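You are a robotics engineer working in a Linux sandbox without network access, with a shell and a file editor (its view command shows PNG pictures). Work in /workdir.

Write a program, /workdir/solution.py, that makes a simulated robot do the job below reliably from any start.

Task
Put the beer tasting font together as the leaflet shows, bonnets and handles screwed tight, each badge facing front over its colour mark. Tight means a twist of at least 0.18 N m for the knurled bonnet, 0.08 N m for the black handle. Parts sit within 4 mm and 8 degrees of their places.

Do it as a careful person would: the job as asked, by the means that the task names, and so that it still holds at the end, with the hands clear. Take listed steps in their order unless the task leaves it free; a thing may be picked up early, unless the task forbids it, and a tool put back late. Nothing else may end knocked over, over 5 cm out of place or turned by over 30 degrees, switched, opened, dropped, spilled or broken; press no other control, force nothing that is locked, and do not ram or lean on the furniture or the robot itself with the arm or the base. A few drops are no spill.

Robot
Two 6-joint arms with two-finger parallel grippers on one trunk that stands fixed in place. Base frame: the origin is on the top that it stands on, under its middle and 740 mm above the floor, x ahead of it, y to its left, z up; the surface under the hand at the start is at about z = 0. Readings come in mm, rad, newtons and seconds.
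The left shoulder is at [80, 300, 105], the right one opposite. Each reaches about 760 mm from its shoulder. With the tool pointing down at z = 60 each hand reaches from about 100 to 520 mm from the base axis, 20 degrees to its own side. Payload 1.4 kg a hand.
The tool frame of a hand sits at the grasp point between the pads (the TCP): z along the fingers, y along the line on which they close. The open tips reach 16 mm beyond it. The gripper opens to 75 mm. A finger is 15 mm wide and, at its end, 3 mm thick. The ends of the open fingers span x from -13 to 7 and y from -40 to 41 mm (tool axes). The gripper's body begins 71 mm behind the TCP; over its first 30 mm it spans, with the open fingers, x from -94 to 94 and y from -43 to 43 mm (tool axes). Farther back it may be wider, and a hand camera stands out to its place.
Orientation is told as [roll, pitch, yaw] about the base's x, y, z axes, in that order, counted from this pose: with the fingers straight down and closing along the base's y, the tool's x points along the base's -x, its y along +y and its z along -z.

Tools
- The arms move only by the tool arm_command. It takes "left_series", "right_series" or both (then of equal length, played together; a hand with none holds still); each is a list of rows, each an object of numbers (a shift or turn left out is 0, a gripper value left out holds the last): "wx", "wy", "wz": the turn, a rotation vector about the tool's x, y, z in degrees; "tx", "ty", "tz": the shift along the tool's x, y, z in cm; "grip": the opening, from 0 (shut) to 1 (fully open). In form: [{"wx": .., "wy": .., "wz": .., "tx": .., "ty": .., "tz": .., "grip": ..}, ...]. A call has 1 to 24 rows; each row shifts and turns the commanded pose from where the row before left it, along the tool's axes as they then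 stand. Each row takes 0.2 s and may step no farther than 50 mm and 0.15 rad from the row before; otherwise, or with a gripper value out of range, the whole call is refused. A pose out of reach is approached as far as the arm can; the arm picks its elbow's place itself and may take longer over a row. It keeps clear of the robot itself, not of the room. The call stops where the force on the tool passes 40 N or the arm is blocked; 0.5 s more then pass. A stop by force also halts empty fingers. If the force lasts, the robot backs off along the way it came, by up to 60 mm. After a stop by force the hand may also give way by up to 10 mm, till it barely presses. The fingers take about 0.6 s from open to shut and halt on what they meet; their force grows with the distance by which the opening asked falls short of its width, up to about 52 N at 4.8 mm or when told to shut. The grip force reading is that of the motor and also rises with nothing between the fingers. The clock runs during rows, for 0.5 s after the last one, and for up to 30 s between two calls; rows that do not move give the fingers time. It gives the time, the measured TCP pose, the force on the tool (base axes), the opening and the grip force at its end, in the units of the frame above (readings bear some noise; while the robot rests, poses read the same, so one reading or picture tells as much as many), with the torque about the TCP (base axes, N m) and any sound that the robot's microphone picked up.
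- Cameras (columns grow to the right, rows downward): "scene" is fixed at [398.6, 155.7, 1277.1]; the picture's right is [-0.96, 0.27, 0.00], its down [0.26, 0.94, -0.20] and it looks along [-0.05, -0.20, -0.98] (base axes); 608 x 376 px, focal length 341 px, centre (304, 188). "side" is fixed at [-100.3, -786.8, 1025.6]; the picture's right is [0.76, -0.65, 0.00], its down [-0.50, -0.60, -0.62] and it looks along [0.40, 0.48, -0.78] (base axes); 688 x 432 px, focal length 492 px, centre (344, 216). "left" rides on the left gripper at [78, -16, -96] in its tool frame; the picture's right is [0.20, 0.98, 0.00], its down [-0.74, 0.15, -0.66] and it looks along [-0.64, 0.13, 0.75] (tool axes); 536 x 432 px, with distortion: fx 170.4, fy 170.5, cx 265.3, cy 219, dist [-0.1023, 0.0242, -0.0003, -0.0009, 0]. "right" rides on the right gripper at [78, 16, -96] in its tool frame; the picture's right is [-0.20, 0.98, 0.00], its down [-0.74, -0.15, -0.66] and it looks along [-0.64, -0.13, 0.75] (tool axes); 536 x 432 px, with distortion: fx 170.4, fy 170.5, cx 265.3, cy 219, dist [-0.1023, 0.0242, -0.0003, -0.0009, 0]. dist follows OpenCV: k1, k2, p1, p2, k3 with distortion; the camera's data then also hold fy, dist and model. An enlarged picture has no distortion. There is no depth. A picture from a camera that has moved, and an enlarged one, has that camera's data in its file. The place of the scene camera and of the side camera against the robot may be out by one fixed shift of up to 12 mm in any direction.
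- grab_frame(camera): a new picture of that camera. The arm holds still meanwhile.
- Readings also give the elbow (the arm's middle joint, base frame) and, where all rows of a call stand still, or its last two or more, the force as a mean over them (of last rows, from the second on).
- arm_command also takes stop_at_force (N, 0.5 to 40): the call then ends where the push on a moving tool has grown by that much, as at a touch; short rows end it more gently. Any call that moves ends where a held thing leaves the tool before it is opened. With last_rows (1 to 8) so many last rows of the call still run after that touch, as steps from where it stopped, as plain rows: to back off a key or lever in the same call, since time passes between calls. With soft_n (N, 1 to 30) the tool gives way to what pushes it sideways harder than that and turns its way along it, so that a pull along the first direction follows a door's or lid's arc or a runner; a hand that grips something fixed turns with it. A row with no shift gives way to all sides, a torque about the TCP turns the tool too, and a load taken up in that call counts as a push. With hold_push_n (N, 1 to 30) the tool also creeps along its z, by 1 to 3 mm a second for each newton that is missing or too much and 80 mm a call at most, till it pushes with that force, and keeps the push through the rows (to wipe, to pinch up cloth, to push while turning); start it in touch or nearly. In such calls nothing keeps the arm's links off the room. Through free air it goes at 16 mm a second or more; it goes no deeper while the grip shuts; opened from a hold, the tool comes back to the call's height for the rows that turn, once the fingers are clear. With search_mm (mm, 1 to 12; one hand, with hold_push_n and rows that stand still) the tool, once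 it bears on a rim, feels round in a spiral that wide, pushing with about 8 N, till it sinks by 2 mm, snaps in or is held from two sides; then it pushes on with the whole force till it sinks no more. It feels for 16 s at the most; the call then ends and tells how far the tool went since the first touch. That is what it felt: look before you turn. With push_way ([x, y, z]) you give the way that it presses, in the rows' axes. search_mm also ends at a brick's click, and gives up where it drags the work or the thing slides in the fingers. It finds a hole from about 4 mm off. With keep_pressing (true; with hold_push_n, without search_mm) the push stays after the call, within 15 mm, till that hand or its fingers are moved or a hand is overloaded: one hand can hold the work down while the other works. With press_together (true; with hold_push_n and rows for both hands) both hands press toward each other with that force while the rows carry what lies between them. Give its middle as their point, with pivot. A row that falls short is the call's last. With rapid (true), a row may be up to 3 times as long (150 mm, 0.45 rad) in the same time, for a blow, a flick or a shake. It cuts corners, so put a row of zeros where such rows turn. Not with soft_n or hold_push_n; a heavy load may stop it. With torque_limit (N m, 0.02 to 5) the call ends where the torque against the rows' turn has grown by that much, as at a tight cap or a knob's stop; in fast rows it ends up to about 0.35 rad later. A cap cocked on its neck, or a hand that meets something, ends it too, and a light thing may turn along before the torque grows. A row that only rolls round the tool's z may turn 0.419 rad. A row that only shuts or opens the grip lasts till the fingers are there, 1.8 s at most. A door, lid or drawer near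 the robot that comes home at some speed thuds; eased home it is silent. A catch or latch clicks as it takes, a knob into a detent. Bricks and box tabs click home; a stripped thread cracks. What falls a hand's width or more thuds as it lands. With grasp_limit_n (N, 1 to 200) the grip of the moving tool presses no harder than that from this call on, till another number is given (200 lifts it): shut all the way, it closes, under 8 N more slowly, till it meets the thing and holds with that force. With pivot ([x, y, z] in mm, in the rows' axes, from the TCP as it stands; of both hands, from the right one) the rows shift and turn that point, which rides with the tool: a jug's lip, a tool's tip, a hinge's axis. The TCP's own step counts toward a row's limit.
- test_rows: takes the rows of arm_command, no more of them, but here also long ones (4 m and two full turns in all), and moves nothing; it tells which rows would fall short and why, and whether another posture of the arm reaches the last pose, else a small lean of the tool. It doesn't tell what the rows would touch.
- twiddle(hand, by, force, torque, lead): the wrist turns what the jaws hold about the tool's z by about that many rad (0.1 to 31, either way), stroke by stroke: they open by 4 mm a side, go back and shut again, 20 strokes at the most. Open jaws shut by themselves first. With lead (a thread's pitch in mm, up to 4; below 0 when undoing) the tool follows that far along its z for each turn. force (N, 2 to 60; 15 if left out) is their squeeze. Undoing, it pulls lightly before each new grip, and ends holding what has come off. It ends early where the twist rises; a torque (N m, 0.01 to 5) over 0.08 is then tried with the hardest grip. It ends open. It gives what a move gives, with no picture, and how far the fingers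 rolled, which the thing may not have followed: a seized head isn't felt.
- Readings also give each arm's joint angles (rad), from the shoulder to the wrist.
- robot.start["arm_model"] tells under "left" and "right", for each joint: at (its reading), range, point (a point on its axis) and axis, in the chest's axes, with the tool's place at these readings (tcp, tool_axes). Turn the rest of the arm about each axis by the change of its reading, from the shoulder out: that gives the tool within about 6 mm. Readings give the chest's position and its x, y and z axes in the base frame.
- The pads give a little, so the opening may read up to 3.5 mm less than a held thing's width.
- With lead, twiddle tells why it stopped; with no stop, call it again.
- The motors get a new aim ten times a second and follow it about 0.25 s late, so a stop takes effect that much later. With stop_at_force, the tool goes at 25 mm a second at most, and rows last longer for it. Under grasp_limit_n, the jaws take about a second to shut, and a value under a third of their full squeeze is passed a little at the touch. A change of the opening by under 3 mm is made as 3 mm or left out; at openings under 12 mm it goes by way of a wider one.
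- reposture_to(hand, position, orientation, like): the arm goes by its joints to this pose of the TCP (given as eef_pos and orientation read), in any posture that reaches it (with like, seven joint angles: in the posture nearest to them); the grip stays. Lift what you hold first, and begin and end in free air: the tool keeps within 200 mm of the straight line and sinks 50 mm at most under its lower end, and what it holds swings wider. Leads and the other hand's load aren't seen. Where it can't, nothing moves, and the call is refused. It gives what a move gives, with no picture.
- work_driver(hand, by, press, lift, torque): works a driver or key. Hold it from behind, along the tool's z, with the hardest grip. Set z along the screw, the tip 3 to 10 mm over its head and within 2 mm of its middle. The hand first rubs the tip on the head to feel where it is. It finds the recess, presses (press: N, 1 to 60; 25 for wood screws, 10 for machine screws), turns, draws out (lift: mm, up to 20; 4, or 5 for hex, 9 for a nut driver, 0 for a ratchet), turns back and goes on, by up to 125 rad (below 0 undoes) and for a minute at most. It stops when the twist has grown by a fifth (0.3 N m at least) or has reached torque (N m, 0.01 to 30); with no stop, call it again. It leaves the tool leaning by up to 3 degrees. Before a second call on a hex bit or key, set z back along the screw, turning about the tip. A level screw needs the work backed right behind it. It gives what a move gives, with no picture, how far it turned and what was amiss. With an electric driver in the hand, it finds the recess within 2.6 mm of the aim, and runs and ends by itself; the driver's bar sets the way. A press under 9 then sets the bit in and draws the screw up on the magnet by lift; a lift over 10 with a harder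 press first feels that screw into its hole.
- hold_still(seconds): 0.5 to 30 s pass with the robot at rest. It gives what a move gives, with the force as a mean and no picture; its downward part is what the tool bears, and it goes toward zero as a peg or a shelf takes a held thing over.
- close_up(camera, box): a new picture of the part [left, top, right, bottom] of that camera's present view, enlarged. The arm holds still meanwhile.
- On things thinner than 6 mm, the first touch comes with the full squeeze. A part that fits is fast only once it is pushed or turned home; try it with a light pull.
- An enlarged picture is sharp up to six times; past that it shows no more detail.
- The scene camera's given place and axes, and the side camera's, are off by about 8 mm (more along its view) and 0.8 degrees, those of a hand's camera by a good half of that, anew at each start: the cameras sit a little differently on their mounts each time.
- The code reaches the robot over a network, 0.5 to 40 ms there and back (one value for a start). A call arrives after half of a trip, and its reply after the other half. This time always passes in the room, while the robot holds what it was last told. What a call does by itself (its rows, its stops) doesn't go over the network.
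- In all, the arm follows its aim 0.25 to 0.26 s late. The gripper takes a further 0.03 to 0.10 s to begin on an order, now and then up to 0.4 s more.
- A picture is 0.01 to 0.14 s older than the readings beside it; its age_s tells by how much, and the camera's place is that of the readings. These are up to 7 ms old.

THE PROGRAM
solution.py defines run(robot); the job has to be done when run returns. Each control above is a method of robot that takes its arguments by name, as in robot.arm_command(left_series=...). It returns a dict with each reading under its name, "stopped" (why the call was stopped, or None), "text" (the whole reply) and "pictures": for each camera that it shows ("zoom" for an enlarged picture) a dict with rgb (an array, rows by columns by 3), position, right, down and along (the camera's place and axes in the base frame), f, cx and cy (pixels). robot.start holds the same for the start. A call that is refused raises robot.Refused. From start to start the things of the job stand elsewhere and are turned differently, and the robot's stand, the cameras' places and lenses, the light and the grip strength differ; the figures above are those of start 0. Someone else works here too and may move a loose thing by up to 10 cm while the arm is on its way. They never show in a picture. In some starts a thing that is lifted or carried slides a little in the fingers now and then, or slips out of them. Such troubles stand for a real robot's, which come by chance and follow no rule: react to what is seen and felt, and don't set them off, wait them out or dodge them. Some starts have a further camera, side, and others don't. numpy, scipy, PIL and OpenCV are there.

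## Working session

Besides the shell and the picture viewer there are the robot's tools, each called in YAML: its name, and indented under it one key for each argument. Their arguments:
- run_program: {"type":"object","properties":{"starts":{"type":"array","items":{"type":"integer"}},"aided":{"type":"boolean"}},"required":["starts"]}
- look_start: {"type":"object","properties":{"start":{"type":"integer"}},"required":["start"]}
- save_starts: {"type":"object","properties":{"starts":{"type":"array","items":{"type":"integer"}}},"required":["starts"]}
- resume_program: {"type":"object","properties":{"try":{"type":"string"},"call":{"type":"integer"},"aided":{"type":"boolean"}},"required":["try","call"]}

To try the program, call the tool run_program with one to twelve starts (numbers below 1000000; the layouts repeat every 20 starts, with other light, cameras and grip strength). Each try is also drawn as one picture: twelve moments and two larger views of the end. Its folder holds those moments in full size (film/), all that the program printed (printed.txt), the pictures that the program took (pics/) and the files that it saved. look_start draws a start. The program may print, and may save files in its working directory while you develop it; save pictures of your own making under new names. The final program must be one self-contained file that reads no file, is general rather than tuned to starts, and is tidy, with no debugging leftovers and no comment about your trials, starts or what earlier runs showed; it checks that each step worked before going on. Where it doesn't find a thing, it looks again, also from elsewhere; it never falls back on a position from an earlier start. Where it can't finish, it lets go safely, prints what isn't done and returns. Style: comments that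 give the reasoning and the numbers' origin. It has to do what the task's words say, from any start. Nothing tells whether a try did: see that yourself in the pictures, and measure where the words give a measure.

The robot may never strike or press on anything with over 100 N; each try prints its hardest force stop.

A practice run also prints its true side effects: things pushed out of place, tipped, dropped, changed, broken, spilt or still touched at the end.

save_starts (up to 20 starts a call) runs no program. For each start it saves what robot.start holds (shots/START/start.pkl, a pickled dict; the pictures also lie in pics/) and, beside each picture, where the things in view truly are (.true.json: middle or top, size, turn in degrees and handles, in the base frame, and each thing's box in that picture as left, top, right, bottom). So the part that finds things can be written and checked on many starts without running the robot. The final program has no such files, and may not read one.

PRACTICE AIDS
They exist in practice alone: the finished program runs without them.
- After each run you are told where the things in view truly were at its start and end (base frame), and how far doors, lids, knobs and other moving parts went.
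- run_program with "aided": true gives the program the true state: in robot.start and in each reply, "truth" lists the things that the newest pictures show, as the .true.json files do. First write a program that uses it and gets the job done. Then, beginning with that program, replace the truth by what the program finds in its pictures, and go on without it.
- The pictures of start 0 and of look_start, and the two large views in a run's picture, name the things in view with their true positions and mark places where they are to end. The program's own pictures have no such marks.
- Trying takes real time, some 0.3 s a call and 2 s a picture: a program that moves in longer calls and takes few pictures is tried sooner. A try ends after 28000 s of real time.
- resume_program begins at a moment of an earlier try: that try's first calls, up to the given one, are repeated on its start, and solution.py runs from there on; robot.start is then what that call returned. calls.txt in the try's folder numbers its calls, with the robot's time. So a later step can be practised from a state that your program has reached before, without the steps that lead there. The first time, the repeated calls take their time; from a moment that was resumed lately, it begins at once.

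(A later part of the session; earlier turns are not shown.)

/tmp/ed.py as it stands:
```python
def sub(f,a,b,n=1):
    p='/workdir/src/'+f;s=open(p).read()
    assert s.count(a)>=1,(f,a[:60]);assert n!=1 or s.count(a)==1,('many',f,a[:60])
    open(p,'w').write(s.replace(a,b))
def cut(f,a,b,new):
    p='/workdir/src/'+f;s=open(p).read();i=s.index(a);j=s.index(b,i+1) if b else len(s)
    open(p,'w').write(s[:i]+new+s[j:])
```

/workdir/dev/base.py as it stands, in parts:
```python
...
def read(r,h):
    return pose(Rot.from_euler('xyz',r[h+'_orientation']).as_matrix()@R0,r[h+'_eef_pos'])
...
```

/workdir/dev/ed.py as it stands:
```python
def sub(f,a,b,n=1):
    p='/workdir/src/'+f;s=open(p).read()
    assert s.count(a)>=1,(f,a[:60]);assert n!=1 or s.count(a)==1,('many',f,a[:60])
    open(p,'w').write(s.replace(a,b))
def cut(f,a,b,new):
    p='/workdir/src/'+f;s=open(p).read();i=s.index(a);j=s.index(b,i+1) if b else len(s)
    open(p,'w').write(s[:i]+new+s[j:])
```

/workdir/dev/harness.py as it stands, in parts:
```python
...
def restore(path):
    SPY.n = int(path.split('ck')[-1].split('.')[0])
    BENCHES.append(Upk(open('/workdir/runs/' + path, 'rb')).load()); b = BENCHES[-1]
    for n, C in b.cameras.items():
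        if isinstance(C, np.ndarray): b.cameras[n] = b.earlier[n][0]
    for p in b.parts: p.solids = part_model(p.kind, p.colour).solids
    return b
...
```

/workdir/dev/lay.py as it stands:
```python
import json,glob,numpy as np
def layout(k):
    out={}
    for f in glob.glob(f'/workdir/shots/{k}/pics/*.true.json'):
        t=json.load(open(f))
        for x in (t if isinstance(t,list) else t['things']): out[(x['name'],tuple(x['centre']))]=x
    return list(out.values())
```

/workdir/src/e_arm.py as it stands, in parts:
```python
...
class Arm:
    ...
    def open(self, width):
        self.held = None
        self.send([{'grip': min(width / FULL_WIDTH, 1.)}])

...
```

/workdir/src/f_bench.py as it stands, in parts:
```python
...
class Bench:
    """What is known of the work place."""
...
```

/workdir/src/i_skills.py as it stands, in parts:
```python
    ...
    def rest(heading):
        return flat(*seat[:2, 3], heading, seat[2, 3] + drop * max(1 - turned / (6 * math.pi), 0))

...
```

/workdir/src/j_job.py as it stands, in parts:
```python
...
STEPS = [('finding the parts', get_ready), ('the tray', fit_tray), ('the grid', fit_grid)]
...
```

```bash
cd /workdir; sed -i "s#'src/#'#" /tmp/e.py; python /tmp/e.py; ./mk; grep -n -i -E "missing|found|TROUBLE|carry handle" runs/032_start1/log.txt | cut -c1-200; ls shots; ls runs/032_start1
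```

```text
30:[70] missing ['bonnet', 'handle', 'handle']
35:[79] found bonnet [319.9  179.44  17.08] [ 0.01 -0.    1.  ]
38:[84] found handle [ 247.91 -324.23   47.86] [-0.    0.01  1.  ]
44:[92] found handle [ 379.85 -355.23   22.19] [ 0.33 -0.94  0.05]
50:[99] TROUBLE the tray is not where it was
53:[111] found tray [340.6  391.45  11.  ] [0. 0. 1.]
395:[704] TROUBLE the bonnet is not where it was
399:[713] found bonnet [394.43 173.82  17.18] [ 0. -0.  1.]
450:[824] carry handle left final 0.99 [-3.4  0.  64.1  0.   2.1  0. ]
493:[884] TROUBLE the handle does not go in
528:[915] TROUBLE the handle does not go in
563:[946] TROUBLE the handle does not go in
586:[974] TROUBLE the handle does not go in
589:[979] found handle [ 249.71 -325.23   46.26] [-0.01 -0.01  1.  ]
590:[979] carry handle left final 0.99 [-3.4  0.  64.1  0.   2.1  0. ]
633:[1036] TROUBLE the handle does not go in
689:[1139] carry handle right final 1.0 [ 0.6  0.  66.3  0.   2.4  0. ]
0
1
10
11
12
13
14
15
16
17
18
19
2
3
4
5
6
7
8
9
calls.pkl
calls.txt
ck1139.pkl
ck1239.pkl
ck1240.pkl
ck177.pkl
ck239.pkl
ck273.pkl
ck318.pkl
ck357.pkl
ck394.pkl
ck436.pkl
ck472.pkl
ck580.pkl
ck692.pkl
ck824.pkl
ck92.pkl
film
film.png
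fits
log.txt
pics
printed.txt
solution.py
```

```bash
cd /workdir; python - <<'EOF'
exec(open('/workdir/dev/lay.py').read())
import collections
for k in range(20):
    L=layout(k);c=collections.Counter(x['name'] for x in L)
    print(k,[(x['centre'],x.get('tilt')) for x in L if 'handle' in x['name'] and 'board' not in x['name']],[x['centre'] for x in L if 'badge' in x['name']][:3])
print(c)
EOF
./lg 032_start1 824 900 -m | cut -c1-200 | head -60
```

```text
0 [([262.0, -356.0, 48.0], 0), ([337.0, -355.0, 48.0], 0)] [[338.0, -428.0, 48.0], [413.0, -427.0, 48.0], [263.0, -429.0, 48.0]]
1 [([270.0, -337.0, 48.0], 0), ([344.0, -350.0, 48.0], 0)] [[331.0, -422.0, 48.0], [405.0, -435.0, 48.0], [257.0, -409.0, 48.0]]
2 [([192.0, -441.0, 48.0], 0), ([265.0, -457.0, 48.0], 0)] [[250.0, -528.0, 48.0], [323.0, -545.0, 48.0], [176.0, -512.0, 48.0]]
3 [([289.0, -340.0, 48.0], 0), ([363.0, -348.0, 48.0], 0)] [[355.0, -421.0, 48.0], [429.0, -429.0, 48.0], [280.0, -413.0, 48.0]]
4 [([265.0, -314.0, 12.0], 87), ([315.0, -336.0, 21.0], 87)] [[328.0, -421.0, 48.0], [403.0, -420.0, 48.0], [253.0, -422.0, 48.0]]
5 [([291.0, -371.0, 22.0], 86), ([380.0, -355.0, 48.0], 0)] [[380.0, -428.0, 48.0], [455.0, -428.0, 48.0], [305.0, -428.0, 48.0]]
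6 [([240.0, -297.0, 48.0], 0), ([296.0, -293.0, 21.0], 87), ([390.0, -304.0, 48.0], 0)] [[312.0, -374.0, 48.0], [386.0, -377.0, 48.0], [237.0, -370.0, 48.0]]
7 [([204.0, -289.0, 12.0], 86), ([336.0, -298.0, 48.0], 0)] [[329.0, -371.0, 48.0], [404.0, -378.0, 48.0], [254.0, -364.0, 48.0]]
8 [([333.0, -245.0, 48.0], 0), ([425.0, -247.0, 22.0], 86)] [[408.0, -317.0, 48.0], [483.0, -316.0, 48.0], [333.0, -318.0, 48.0]]
9 [([363.0, -373.0, 48.0], 0), ([438.0, -374.0, 48.0], 0)] [[437.0, -447.0, 48.0], [512.0, -448.0, 48.0], [362.0, -446.0, 48.0]]
10 [([240.0, -306.0, 48.0], 0), ([315.0, -305.0, 48.0], 0)] [[316.0, -378.0, 48.0], [391.0, -377.0, 48.0], [241.0, -379.0, 48.0]]
11 [([204.0, -251.0, 48.0], 0), ([279.0, -253.0, 48.0], 0)] [[277.0, -326.0, 48.0], [352.0, -327.0, 48.0], [203.0, -324.0, 48.0]]
12 [([303.0, -323.0, 22.0], 86), ([383.0, -339.0, 48.0], 0)] [[382.0, -412.0, 48.0], [457.0, -412.0, 48.0], [307.0, -411.0, 48.0]]
13 [([319.0, -249.0, 48.0], 0), ([384.0, -221.0, 12.0], 86)] [[388.0, -327.0, 48.0], [463.0, -333.0, 48.0], [314.0, -322.0, 48.0]]
14 [([219.0, -381.0, 12.0], 86), ([401.0, -344.0, 48.0], 0)] [[401.0, -417.0, 48.0], [476.0, -418.0, 48.0], [326.0, -417.0, 48.0]]
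15 [([305.0, -205.0, 48.0], 0), ([362.0, -183.0, 22.0], 107)] [[380.0, -278.0, 48.0], [455.0, -278.0, 48.0], [305.0, -278.0, 48.0]]
16 [([218.0, -247.0, 48.0], 0), ([292.0, -258.0, 48.0], 0)] [[282.0, -330.0, 48.0], [356.0, -341.0, 48.0], [207.0, -319.0, 48.0]]
17 [([284.0, -339.0, 22.0], 87), ([345.0, -327.0, 21.0], 93)] [[345.0, -420.0, 48.0], [420.0, -418.0, 48.0], [270.0, -422.0, 48.0]]
18 [([251.0, -312.0, 48.0], 0), ([339.0, -299.0, 21.0], 85)] [[323.0, -388.0, 48.0], [398.0, -391.0, 48.0], [248.0, -385.0, 48.0]]
19 [([293.0, -345.0, 48.0], 0), ([364.0, -322.0, 48.0], 0)] [[386.0, -392.0, 48.0], [458.0, -369.0, 48.0], [314.0, -415.0, 48.0]]
Counter({'ball pin': 3, 'nylon washer': 3, 'knurled bonnet': 3, 'black handle': 2, 'yellow beer badge': 1, 'blue beer badge': 1, 'red beer badge': 1, 'narrow drip tray': 1, 'drip grid': 1})

[824] screwed 2 1108
[824] checkpoint 824
[824] checkpoint 824
[824] carry handle left final 0.99 [-3.4 0. 64.1 0. 2.1 0. ] #243boa.49/65 #244han.58/33 #245boa.75/295 #246han.67/129 #247boa.77/300 #248han.64/136 #249han.23/26 #250han.26/29 #251fon.64/182^2 #252ha
[861] over [0.78 0.08 17.01] #254fon.49/186 #255han.17/20 #256han.22/24
[869] over [0.36 0.4 13.1 ]
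[870] down [0. 0. 0.] [0.18 0.84 10.21] [1.3, -2.3, 1.7]
[871] down [0. 0. 0.] [1.23 -0.5 9.83] [1.3, -2.4, 3.6]
[871] rub 9.8
[872] down [1.6 -1.3 0. ] [1.9 -0.24 9.61] [-5.7, 5.6, -7.3]
[872] rub 9.6
[873] down [-1.6 1.3 0. ] [0.88 -1.05 9.79] [1.7, -0.6, -0.3]
[873] rub 9.8
[874] down [0.9 1.2 0. ] [0.65 1.38 9.81] [-2.6, 1.5, -4.5]
[874] rub 9.8
[875] down [-0.9 -1.2 0. ] [-0.77 0.84 9.69] [-0.5, 1.8, -1.4]
[875] rub 9.7
[876] down [2.7 -2.2 0. ] [2.04 -1.68 9.44] [-4.8, 4.2, -6.3]
[876] rub 9.4
[877] down [-2.7 2.2 0. ] [-2.01 0.64 9.67] [-0.4, 0.2, 0.2]
[877] rub 9.7
[878] down [-0.4 3.5 0. ] [-0.86 2.31 9.59] [1.5, -2.9, 1.7]
[878] rub 9.6
[879] down [3.5 0.4 0. ] [1.37 3.67 9.62] [-0.1, -1.5, 0.7]
[879] rub 9.6
[880] down [0.4 -3.5 0. ] [2.49 -0.82 9.66] [0.8, 1.1, 1.1]
[880] rub 9.7
[881] down [-3.5 -0.4 0. ] [0.1 -0.17 9.57] [2.1, -1.3, 2.6]
[881] rub 9.6
[882] down [-3.9 3.1 0. ] [-1.76 2.05 9.72] [1.9, -1.8, 1.8]
[882] rub 9.7
[883] down [3.9 -3.1 0. ] [2.28 -1.94 9.65] [-1.8, 1.7, -2.3]
[884] TROUBLE the handle does not go in #257fon.62/193 #258han.15/15 #259han.19/18
[893] over [-0.14 1.01 16.61] #260fon.49/192 #261han.17/20 #262han.22/24^2
[900] over [-0.29 0.21 14.12]
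```

save_starts:
  starts: [21,24,25,26,27,28,32,33,34,35,37,38]

```text
shots/21: start.pkl, pics/000_scene.true.json, pics/000_right.true.json, pics/000_left.true.json, pics/000_side.true.json
shots/24: start.pkl, pics/000_scene.true.json, pics/000_right.true.json, pics/000_left.true.json, pics/000_side.true.json
shots/25: start.pkl, pics/000_scene.true.json, pics/000_right.true.json, pics/000_left.true.json, pics/000_side.true.json
shots/26: start.pkl, pics/000_scene.true.json, pics/000_right.true.json, pics/000_left.true.json, pics/000_side.true.json
shots/27: start.pkl, pics/000_scene.true.json, pics/000_right.true.json, pics/000_left.true.json, pics/000_side.true.json
shots/28: start.pkl, pics/000_scene.true.json, pics/000_right.true.json, pics/000_left.true.json, pics/000_side.true.json
shots/32: start.pkl, pics/000_scene.true.json, pics/000_right.true.json, pics/000_left.true.json, pics/000_side.true.json
shots/33: start.pkl, pics/000_scene.true.json, pics/000_right.true.json, pics/000_left.true.json, pics/000_side.true.json
shots/34: start.pkl, pics/000_scene.true.json, pics/000_right.true.json, pics/000_left.true.json, pics/000_side.true.json
shots/35: start.pkl, pics/000_scene.true.json, pics/000_right.true.json, pics/000_left.true.json, pics/000_side.true.json
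shots/37: start.pkl, pics/000_scene.true.json, pics/000_right.true.json, pics/000_left.true.json, pics/000_side.true.json
shots/38: start.pkl, pics/000_scene.true.json, pics/000_right.true.json, pics/000_left.true.json, pics/000_side.true.json
```

```bash
cd /workdir; python - <<'EOF'
exec(open('/workdir/dev/lay.py').read())
for k in [21, 24, 25, 26, 27, 28, 32, 33, 34, 35, 37, 38]:
  for kk in (k-20,k):
    L=layout(kk)
    print(kk,sorted((x['centre'],x.get('tilt')) for x in L if 'handle' in x['name'] and 'board' not in x['name']),sorted(x['centre'] for x in L if 'badge' in x['name'])[:1])
EOF
./v 3 1 shots/4/pics/000_right.png shots/24/pics/000_right.png shots/17/pics/000_right.png shots/15/pics/000_right.png shots/5/pics/000_right.png shots/12/pics/000_right.png
```

```text
1 [([270.0, -337.0, 48.0], 0), ([344.0, -350.0, 48.0], 0)] [[257.0, -409.0, 48.0]]
21 [([270.0, -337.0, 48.0], 0), ([344.0, -350.0, 48.0], 0)] [[257.0, -409.0, 48.0]]
4 [([265.0, -314.0, 12.0], 87), ([315.0, -336.0, 21.0], 87)] [[253.0, -422.0, 48.0]]
24 [([265.0, -314.0, 12.0], 87), ([315.0, -336.0, 21.0], 87)] [[253.0, -422.0, 48.0]]
5 [([291.0, -371.0, 22.0], 86), ([380.0, -355.0, 48.0], 0)] [[305.0, -428.0, 48.0]]
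25 [([291.0, -371.0, 22.0], 86), ([380.0, -355.0, 48.0], 0)] [[305.0, -428.0, 48.0]]
6 [([240.0, -297.0, 48.0], 0), ([296.0, -293.0, 21.0], 87), ([390.0, -304.0, 48.0], 0)] [[237.0, -370.0, 48.0]]
26 [([240.0, -297.0, 48.0], 0), ([296.0, -293.0, 21.0], 87)] [[237.0, -370.0, 48.0]]
7 [([204.0, -289.0, 12.0], 86), ([336.0, -298.0, 48.0], 0)] [[254.0, -364.0, 48.0]]
27 [([204.0, -289.0, 12.0], 86), ([336.0, -298.0, 48.0], 0)] [[254.0, -364.0, 48.0]]
8 [([333.0, -245.0, 48.0], 0), ([425.0, -247.0, 22.0], 86)] [[333.0, -318.0, 48.0]]
28 [([333.0, -245.0, 48.0], 0), ([425.0, -247.0, 22.0], 86)] [[333.0, -318.0, 48.0]]
12 [([303.0, -323.0, 22.0], 86), ([383.0, -339.0, 48.0], 0)] [[307.0, -411.0, 48.0]]
32 [([303.0, -323.0, 22.0], 86), ([383.0, -339.0, 48.0], 0)] [[307.0, -411.0, 48.0]]
13 [([319.0, -249.0, 48.0], 0), ([384.0, -221.0, 12.0], 86)] [[314.0, -322.0, 48.0]]
33 [([319.0, -249.0, 48.0], 0), ([384.0, -221.0, 12.0], 86)] [[314.0, -322.0, 48.0]]
14 [([219.0, -381.0, 12.0], 86), ([401.0, -344.0, 48.0], 0)] [[326.0, -417.0, 48.0]]
34 [([219.0, -381.0, 12.0], 86), ([401.0, -344.0, 48.0], 0)] [[326.0, -417.0, 48.0]]
15 [([305.0, -205.0, 48.0], 0), ([362.0, -183.0, 22.0], 107)] [[305.0, -278.0, 48.0]]
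35 [([305.0, -205.0, 48.0], 0), ([362.0, -183.0, 22.0], 107)] [[305.0, -278.0, 48.0]]
17 [([284.0, -339.0, 22.0], 87), ([345.0, -327.0, 21.0], 93)] [[270.0, -422.0, 48.0]]
37 [([284.0, -339.0, 22.0], 87), ([345.0, -327.0, 21.0], 93), ([418.0, -345.0, 48.0], 0)] [[270.0, -422.0, 48.0]]
18 [([251.0, -312.0, 48.0], 0), ([339.0, -299.0, 21.0], 85)] [[248.0, -385.0, 48.0]]
38 [([251.0, -312.0, 48.0], 0), ([339.0, -299.0, 21.0], 85)] [[248.0, -385.0, 48.0]]
```

View /tmp/a.png

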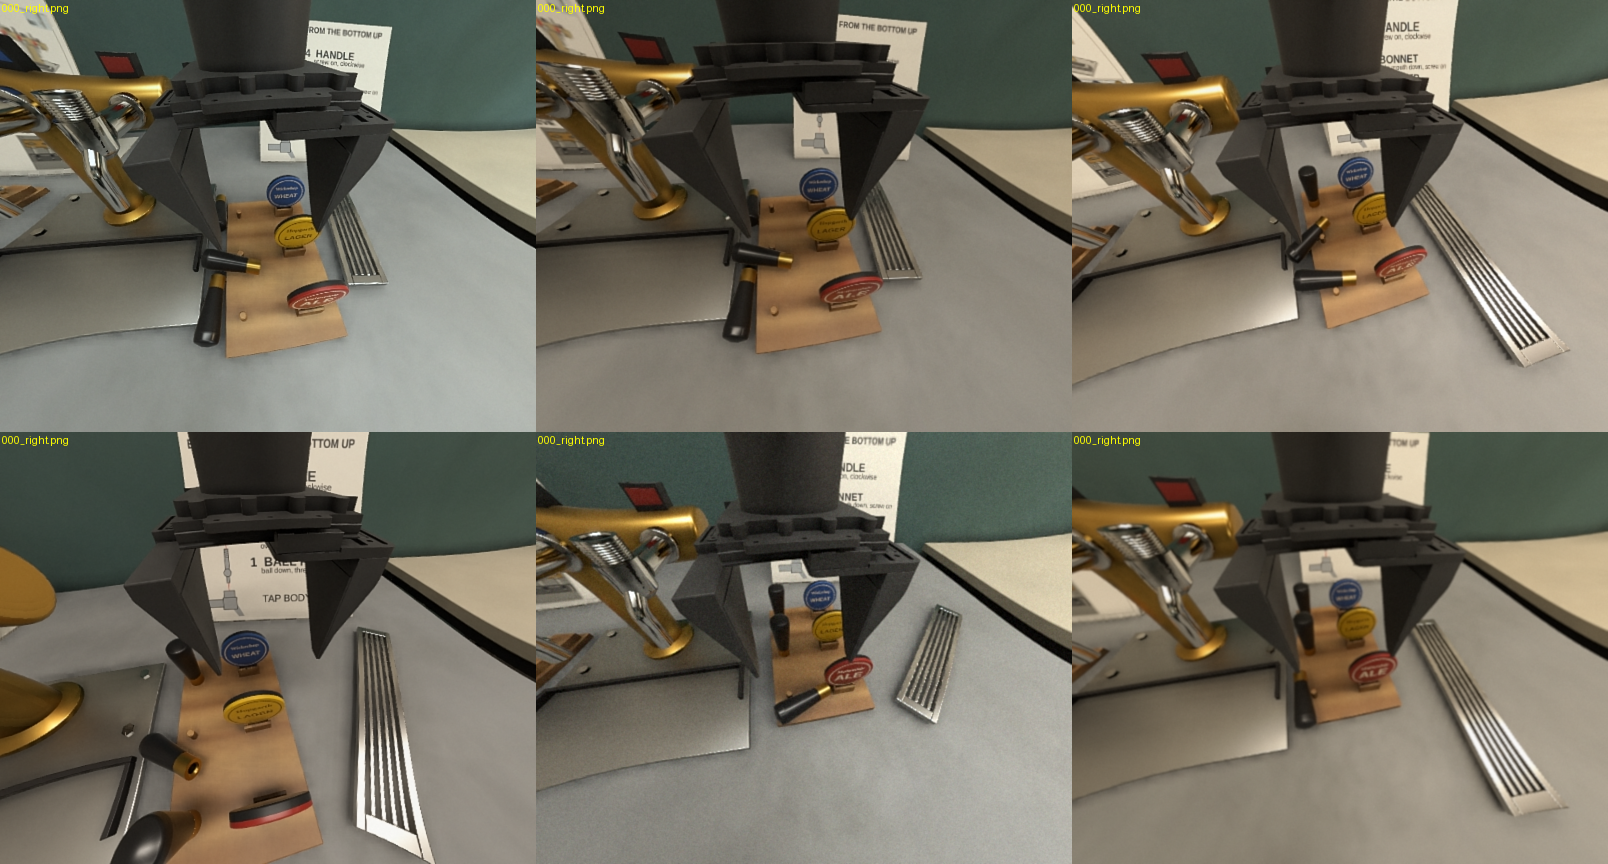

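```bash
cd /workdir; ls runs | tr '\n' ' '; for r in runs/02[89]* runs/03[01]*; do echo $r $(ls $r | grep ck | tr '\n' ' '); grep -h -E "missing|found" $r/log.txt | cut -c1-120; done; cat dev/e14.py
```

```text
002_start0 003_start0 004_start0 005_start0 005_start1 005_start2 005_start3 005_start4 005_start6 006_start0 007_start0 008_start0 008_start20 008_start40 008_start60 009_start0 010_start13 010_start14 010_start7 010_start8 011_start0 011_start11 011_start18 011_start7 012_start0 013_start0 014_start0 015_start0 016_start0 017_start0 018_start0 019_start0 020_start0 021_start0 022_start0 023_start0 024_start0 025_start0 025_start1 025_start2 026_start0 026_start1 026_start2 027_start0 027_start2 028_start2 029_start2 030_start2 031_start2 032_start1 032_start2 032_start3 032_start4 runs/028_start2 ck238.pkl
runs/029_start2 ck273.pkl
runs/030_start2 ck278.pkl
runs/031_start2 ck253.pkl
def experiment(robot):
    b = restore('027_start2/ck234.pkl'); SPY.n = 247
    b.readings = robot.start
    a = b.arms['right']
    LOG(a.value('force'), a.value('wrist_torque'))
    for cam in ('side','scene'):
        p = b.enlarged(cam, apply(b.font.T, (-130, 0, 90)), 130)
        hand = a.body(0)[0]
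        cv2.imwrite(f'{cam}.jpg', p.rgb[..., ::-1])
    p = a.pictures()[0]; cv2.imwrite('hand.jpg', p.rgb[::-1, ::-1, ::-1])
    l = b.arms['left']
    T = viewpoint(l, apply(b.font.T, (-125, 0, 110)), 260, 50*DEG, -.6)
    l.travel(T, 75)
    p = l.pictures((apply(b.font.T, (-125, 0, 110)), 110), wide=False)[0]; cv2.imwrite('left.jpg', p.rgb[::-1, ::-1, ::-1])
```

```bash
cd /workdir; cat > dev/e15.py <<'EOF'
def experiment(robot):
    b = restore('032_start3/ck139.pkl'); del STEPS[3:]
    rest(b)
EOF
./mk dev/e15.py
```

```text
(no output)
```

resume_program:
  try: "032_start3"
  call: 139
  aided: true

```text
start 3: the program ran to its end; ended at 220 s after 24 calls; force stops 0; side effects: wj grid is still touched; picture: runs/034_start3/film.png
truly, at the start (base frame, mm): ball pin middle [303.0, 84.0, 43.0], turned -91.0 degrees; nylon washer middle [303.0, 129.0, 21.0], turned -91.0 degrees; yellow beer badge middle [355.0, -421.0, 48.0], turned -96.0 degrees; ball pin middle [378.0, 83.0, 43.0], turned -91.0 degrees; nylon washer middle [378.0, 128.0, 21.0], turned -91.0 degrees; blue beer badge middle [429.0, -429.0, 48.0], turned -96.0 degrees; ball pin middle [453.0, 82.0, 43.0], turned -91.0 degrees; nylon washer middle [453.0, 127.0, 21.0], turned -91.0 degrees; red beer badge middle [280.0, -413.0, 48.0], turned -96.0 degrees; narrow drip tray middle [304.0, 276.0, 11.0], turned 5.0 degrees; drip grid middle [329.0, -616.0, 7.0], turned -144.0 degrees; knurled bonnet middle [304.0, 173.0, 18.0], turned -91.0 degrees; black handle middle [289.0, -340.0, 48.0], turned -96.0 degrees; knurled bonnet middle [379.0, 172.0, 18.0], turned -91.0 degrees; black handle middle [363.0, -348.0, 48.0], turned -96.0 degrees; knurled bonnet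 middle [454.0, 171.0, 18.0], turned -91.0 degrees
truly, at the end (base frame, mm): ball pin middle [303.0, 84.0, 43.0], turned -91.0 degrees; nylon washer middle [303.0, 129.0, 21.0], turned -91.0 degrees; yellow beer badge middle [355.0, -421.0, 48.0], turned -96.0 degrees; ball pin middle [378.0, 83.0, 43.0], turned -91.0 degrees; nylon washer middle [378.0, 128.0, 21.0], turned -91.0 degrees; blue beer badge middle [429.0, -429.0, 48.0], turned -96.0 degrees; ball pin middle [453.0, 82.0, 43.0], turned -91.0 degrees; nylon washer middle [453.0, 127.0, 21.0], turned -91.0 degrees; red beer badge middle [280.0, -413.0, 48.0], turned -96.0 degrees; narrow drip tray middle [336.0, -150.0, 19.0], turned -90.0 degrees; drip grid middle [279.0, -150.0, 86.0], turned -89.0 degrees; knurled bonnet middle [304.0, 173.0, 18.0], turned -91.0 degrees; black handle middle [289.0, -340.0, 48.0], turned -96.0 degrees; knurled bonnet middle [379.0, 172.0, 18.0], turned -91.0 degrees; black handle middle [363.0, -348.0, 48.0], turned -96.0 degrees; knurled bonnet middle [454.0, 171.0, 18.0], turned -91.0 degrees
AttributeError: 'Box' object has no attribute 'axes'
```

```bash
cd /workdir; echo "Box.axes = (0, 1, 2)" >> dev/harness.py; echo "Box.axes = (0, 1, 2)
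class Spy: pass" >> dev/off.py; ./mk dev/e15.py
```

```text
(no output)
```

resume_program:
  try: "032_start3"
  call: 139
  aided: true

```text
start 3: the program ran to its end; ended at 279 s after 70 calls; force stops 0; side effects: none; picture: runs/035_start3/film.png
truly, at the start (base frame, mm): ball pin middle [303.0, 84.0, 43.0], turned -91.0 degrees; nylon washer middle [303.0, 129.0, 21.0], turned -91.0 degrees; yellow beer badge middle [355.0, -421.0, 48.0], turned -96.0 degrees; ball pin middle [378.0, 83.0, 43.0], turned -91.0 degrees; nylon washer middle [378.0, 128.0, 21.0], turned -91.0 degrees; blue beer badge middle [429.0, -429.0, 48.0], turned -96.0 degrees; ball pin middle [453.0, 82.0, 43.0], turned -91.0 degrees; nylon washer middle [453.0, 127.0, 21.0], turned -91.0 degrees; red beer badge middle [280.0, -413.0, 48.0], turned -96.0 degrees; narrow drip tray middle [304.0, 276.0, 11.0], turned 5.0 degrees; drip grid middle [329.0, -616.0, 7.0], turned -144.0 degrees; knurled bonnet middle [304.0, 173.0, 18.0], turned -91.0 degrees; black handle middle [289.0, -340.0, 48.0], turned -96.0 degrees; knurled bonnet middle [379.0, 172.0, 18.0], turned -91.0 degrees; black handle middle [363.0, -348.0, 48.0], turned -96.0 degrees; knurled bonnet middle [454.0, 171.0, 18.0], turned -91.0 degrees
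truly, at the end (base frame, mm): ball pin middle [303.0, 84.0, 43.0], turned -91.0 degrees; nylon washer middle [303.0, 129.0, 21.0], turned -91.0 degrees; yellow beer badge middle [355.0, -421.0, 48.0], turned -96.0 degrees; ball pin middle [378.0, 83.0, 43.0], turned -91.0 degrees; nylon washer middle [378.0, 128.0, 21.0], turned -91.0 degrees; blue beer badge middle [429.0, -429.0, 48.0], turned -96.0 degrees; ball pin middle [453.0, 82.0, 43.0], turned -91.0 degrees; nylon washer middle [453.0, 127.0, 21.0], turned -91.0 degrees; red beer badge middle [280.0, -413.0, 48.0], turned -96.0 degrees; narrow drip tray middle [336.0, -150.0, 19.0], turned -90.0 degrees; drip grid middle [337.0, -151.0, 31.0], turned -90.0 degrees; knurled bonnet middle [304.0, 173.0, 18.0], turned -91.0 degrees; black handle middle [289.0, -340.0, 48.0], turned -96.0 degrees; knurled bonnet middle [379.0, 172.0, 18.0], turned -91.0 degrees; black handle middle [363.0, -348.0, 48.0], turned -96.0 degrees; knurled bonnet middle [454.0, 171.0, 18.0], turned -91.0 degrees
The font is put together.
```

```bash
cd /workdir; ./lg 035 -a | cut -c1-150 | grep -v font
```

```text
[139] carry grid right final 0.93 [27. 0. 22.5 0. 3.1 0. ]
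[143] fit 1 right grid 0.77 274 x [-12.39 0.29 -1.59] [0.43 0.42 -0.1 ] sd [1.39 0.17 0.94]
[146] fit 2 right grid 0.70 284 x [0.29 0.34 -0.25] [0.06 -0.04 -0.15] sd [1.44 0.15 0.55]
[149] fit 3 right grid 0.68 310 x [-0.11 0.01 0.12] [-0.01 -0.07 -0.17] sd [1.38 0.12 0.38]
[154] fit 4 right grid 0.54 221 x [-6.16 -0.27 -1.19] [-0.25 1.72 -0.31] sd [1.24 0.14 0.4 ]
[158] fit 6 right grid 0.72 312 x [2.71 -0.16 2.38] [-0.01 -1.69 -0.05] sd [1.19 0.13 0.36]
[159] fit 8 scene grid 0.21 3 x [-0.01 0.02 0. ] [-0. -0. 0.] sd [4.23 0.71 0.81]
[160] fit 10 side grid 0.76 161 x [-1.66 0.28 -0.04] [-0.01 -0.06 0.01] sd [1.71 0.43 0.79]
[164] fit 12 left grid 0.43 94 x [0.02 0.23 0.6 ] [0.05 -0.09 0.03] sd [1.84 0.42 0.46]
[170] over [-13.43 -0.15 10.76]
[172] fit 14 right grid 0.74 310 x [0.24 0.03 -0.85] [0.05 -0.46 0.38] sd [1.16 0.14 0.39]
[173] fit 16 scene grid 0.53 3 x [-0. 0.01 0. ] [0. -0. 0.] sd [4.22 0.71 0.82]
[174] fit 18 side grid 0.90 192 x [1.26 0.41 0.08] [-0. 0.08 -0.08] sd [1.77 0.39 0.8 ]
[177] fit 20 left grid 0.49 57 x [0.66 -0.01 -0.16] [-0.05 0. -0. ] sd [1.15 0.37 0.66]
[182] over [-10.37 -0.41 9.3 ]
[183] down [0. 0. 0.] [-5.73 -0.86 7.67] [-1.3, -0.2, 0.2]
[184] down [0. 0. 0.] [-3.23 -0.8 4.21] [-0.6, 0.8, -0.4]
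[185] down [0. 0. 0.] [-0.63 -0.27 1.11] [-1.2, 0.0, 0.1]
[192] fit 22 right grid 0.79 276 x [-1.44 -0.19 -0.15] [0.43 -0.05 -0.45] sd [0.97 0.94 0.66]
[193] fit 24 scene grid 0.91 172 x [0.31 0.29 -0.28] [0.13 0.03 0.28] sd [0.99 1.03 1.3 ]
[194] fit 26 side grid 0.96 266 x [-0.11 -0.32 -0.16] [-0.03 0.06 0.01] sd [1.18 0.87 0.9 ]
[195]  truth narrow drip tray [335.0, -150.0, 19.0] yaw -90.0 tilt 0 [8.0, 30.0]
[195]  truth drip grid [336.0, -151.0, 31.0] yaw -90.0 tilt 0 [24.0, 38.0]
[195] confirm grid [-1.3 -0.19 -0.51 0.53 -0.02 -0.23]
[195] poke right 1.0 (np.float64(0.0), np.float64(0.8203047484373349), 0)
[201] touch [0.04 -0.34 0.33] [-0.7, 1.2, 1.1]
[202] touch [1.33 -2.16 -8.1 ] [-5.0, -1.5, -1.0]
[203] touch [1.16 0.71 -1.58] [1.9, 0.1, -1.0]
[206] fit 29 right grid 0.70 925 x [0. -0.73 0.36] [-0.08 0.02 0.23] sd [1.5 1.11 0.23]
[206] riding None [0.71 0.6 0.36 0.37] [0. -0.73 0.36 -0. 0. 0. ]
[207]  truth narrow drip tray [336.0, -150.0, 19.0] yaw -90.0 tilt 0 [8.0, 30.0]
[207]  truth drip grid [337.0, -151.0, 31.0] yaw -90.0 tilt 0 [24.0, 38.0]
[207] checkpoint 207
[209] checkpoint 209
```

```bash
cd /workdir; ./vf 035 0.75 12 20; cat > dev/e16.py <<'EOF'
def experiment(robot):
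    del STEPS[3:]
    run_ = Bench(robot); rest(run_)
EOF
./mk dev/e16.py
```

```text
(no output)
```

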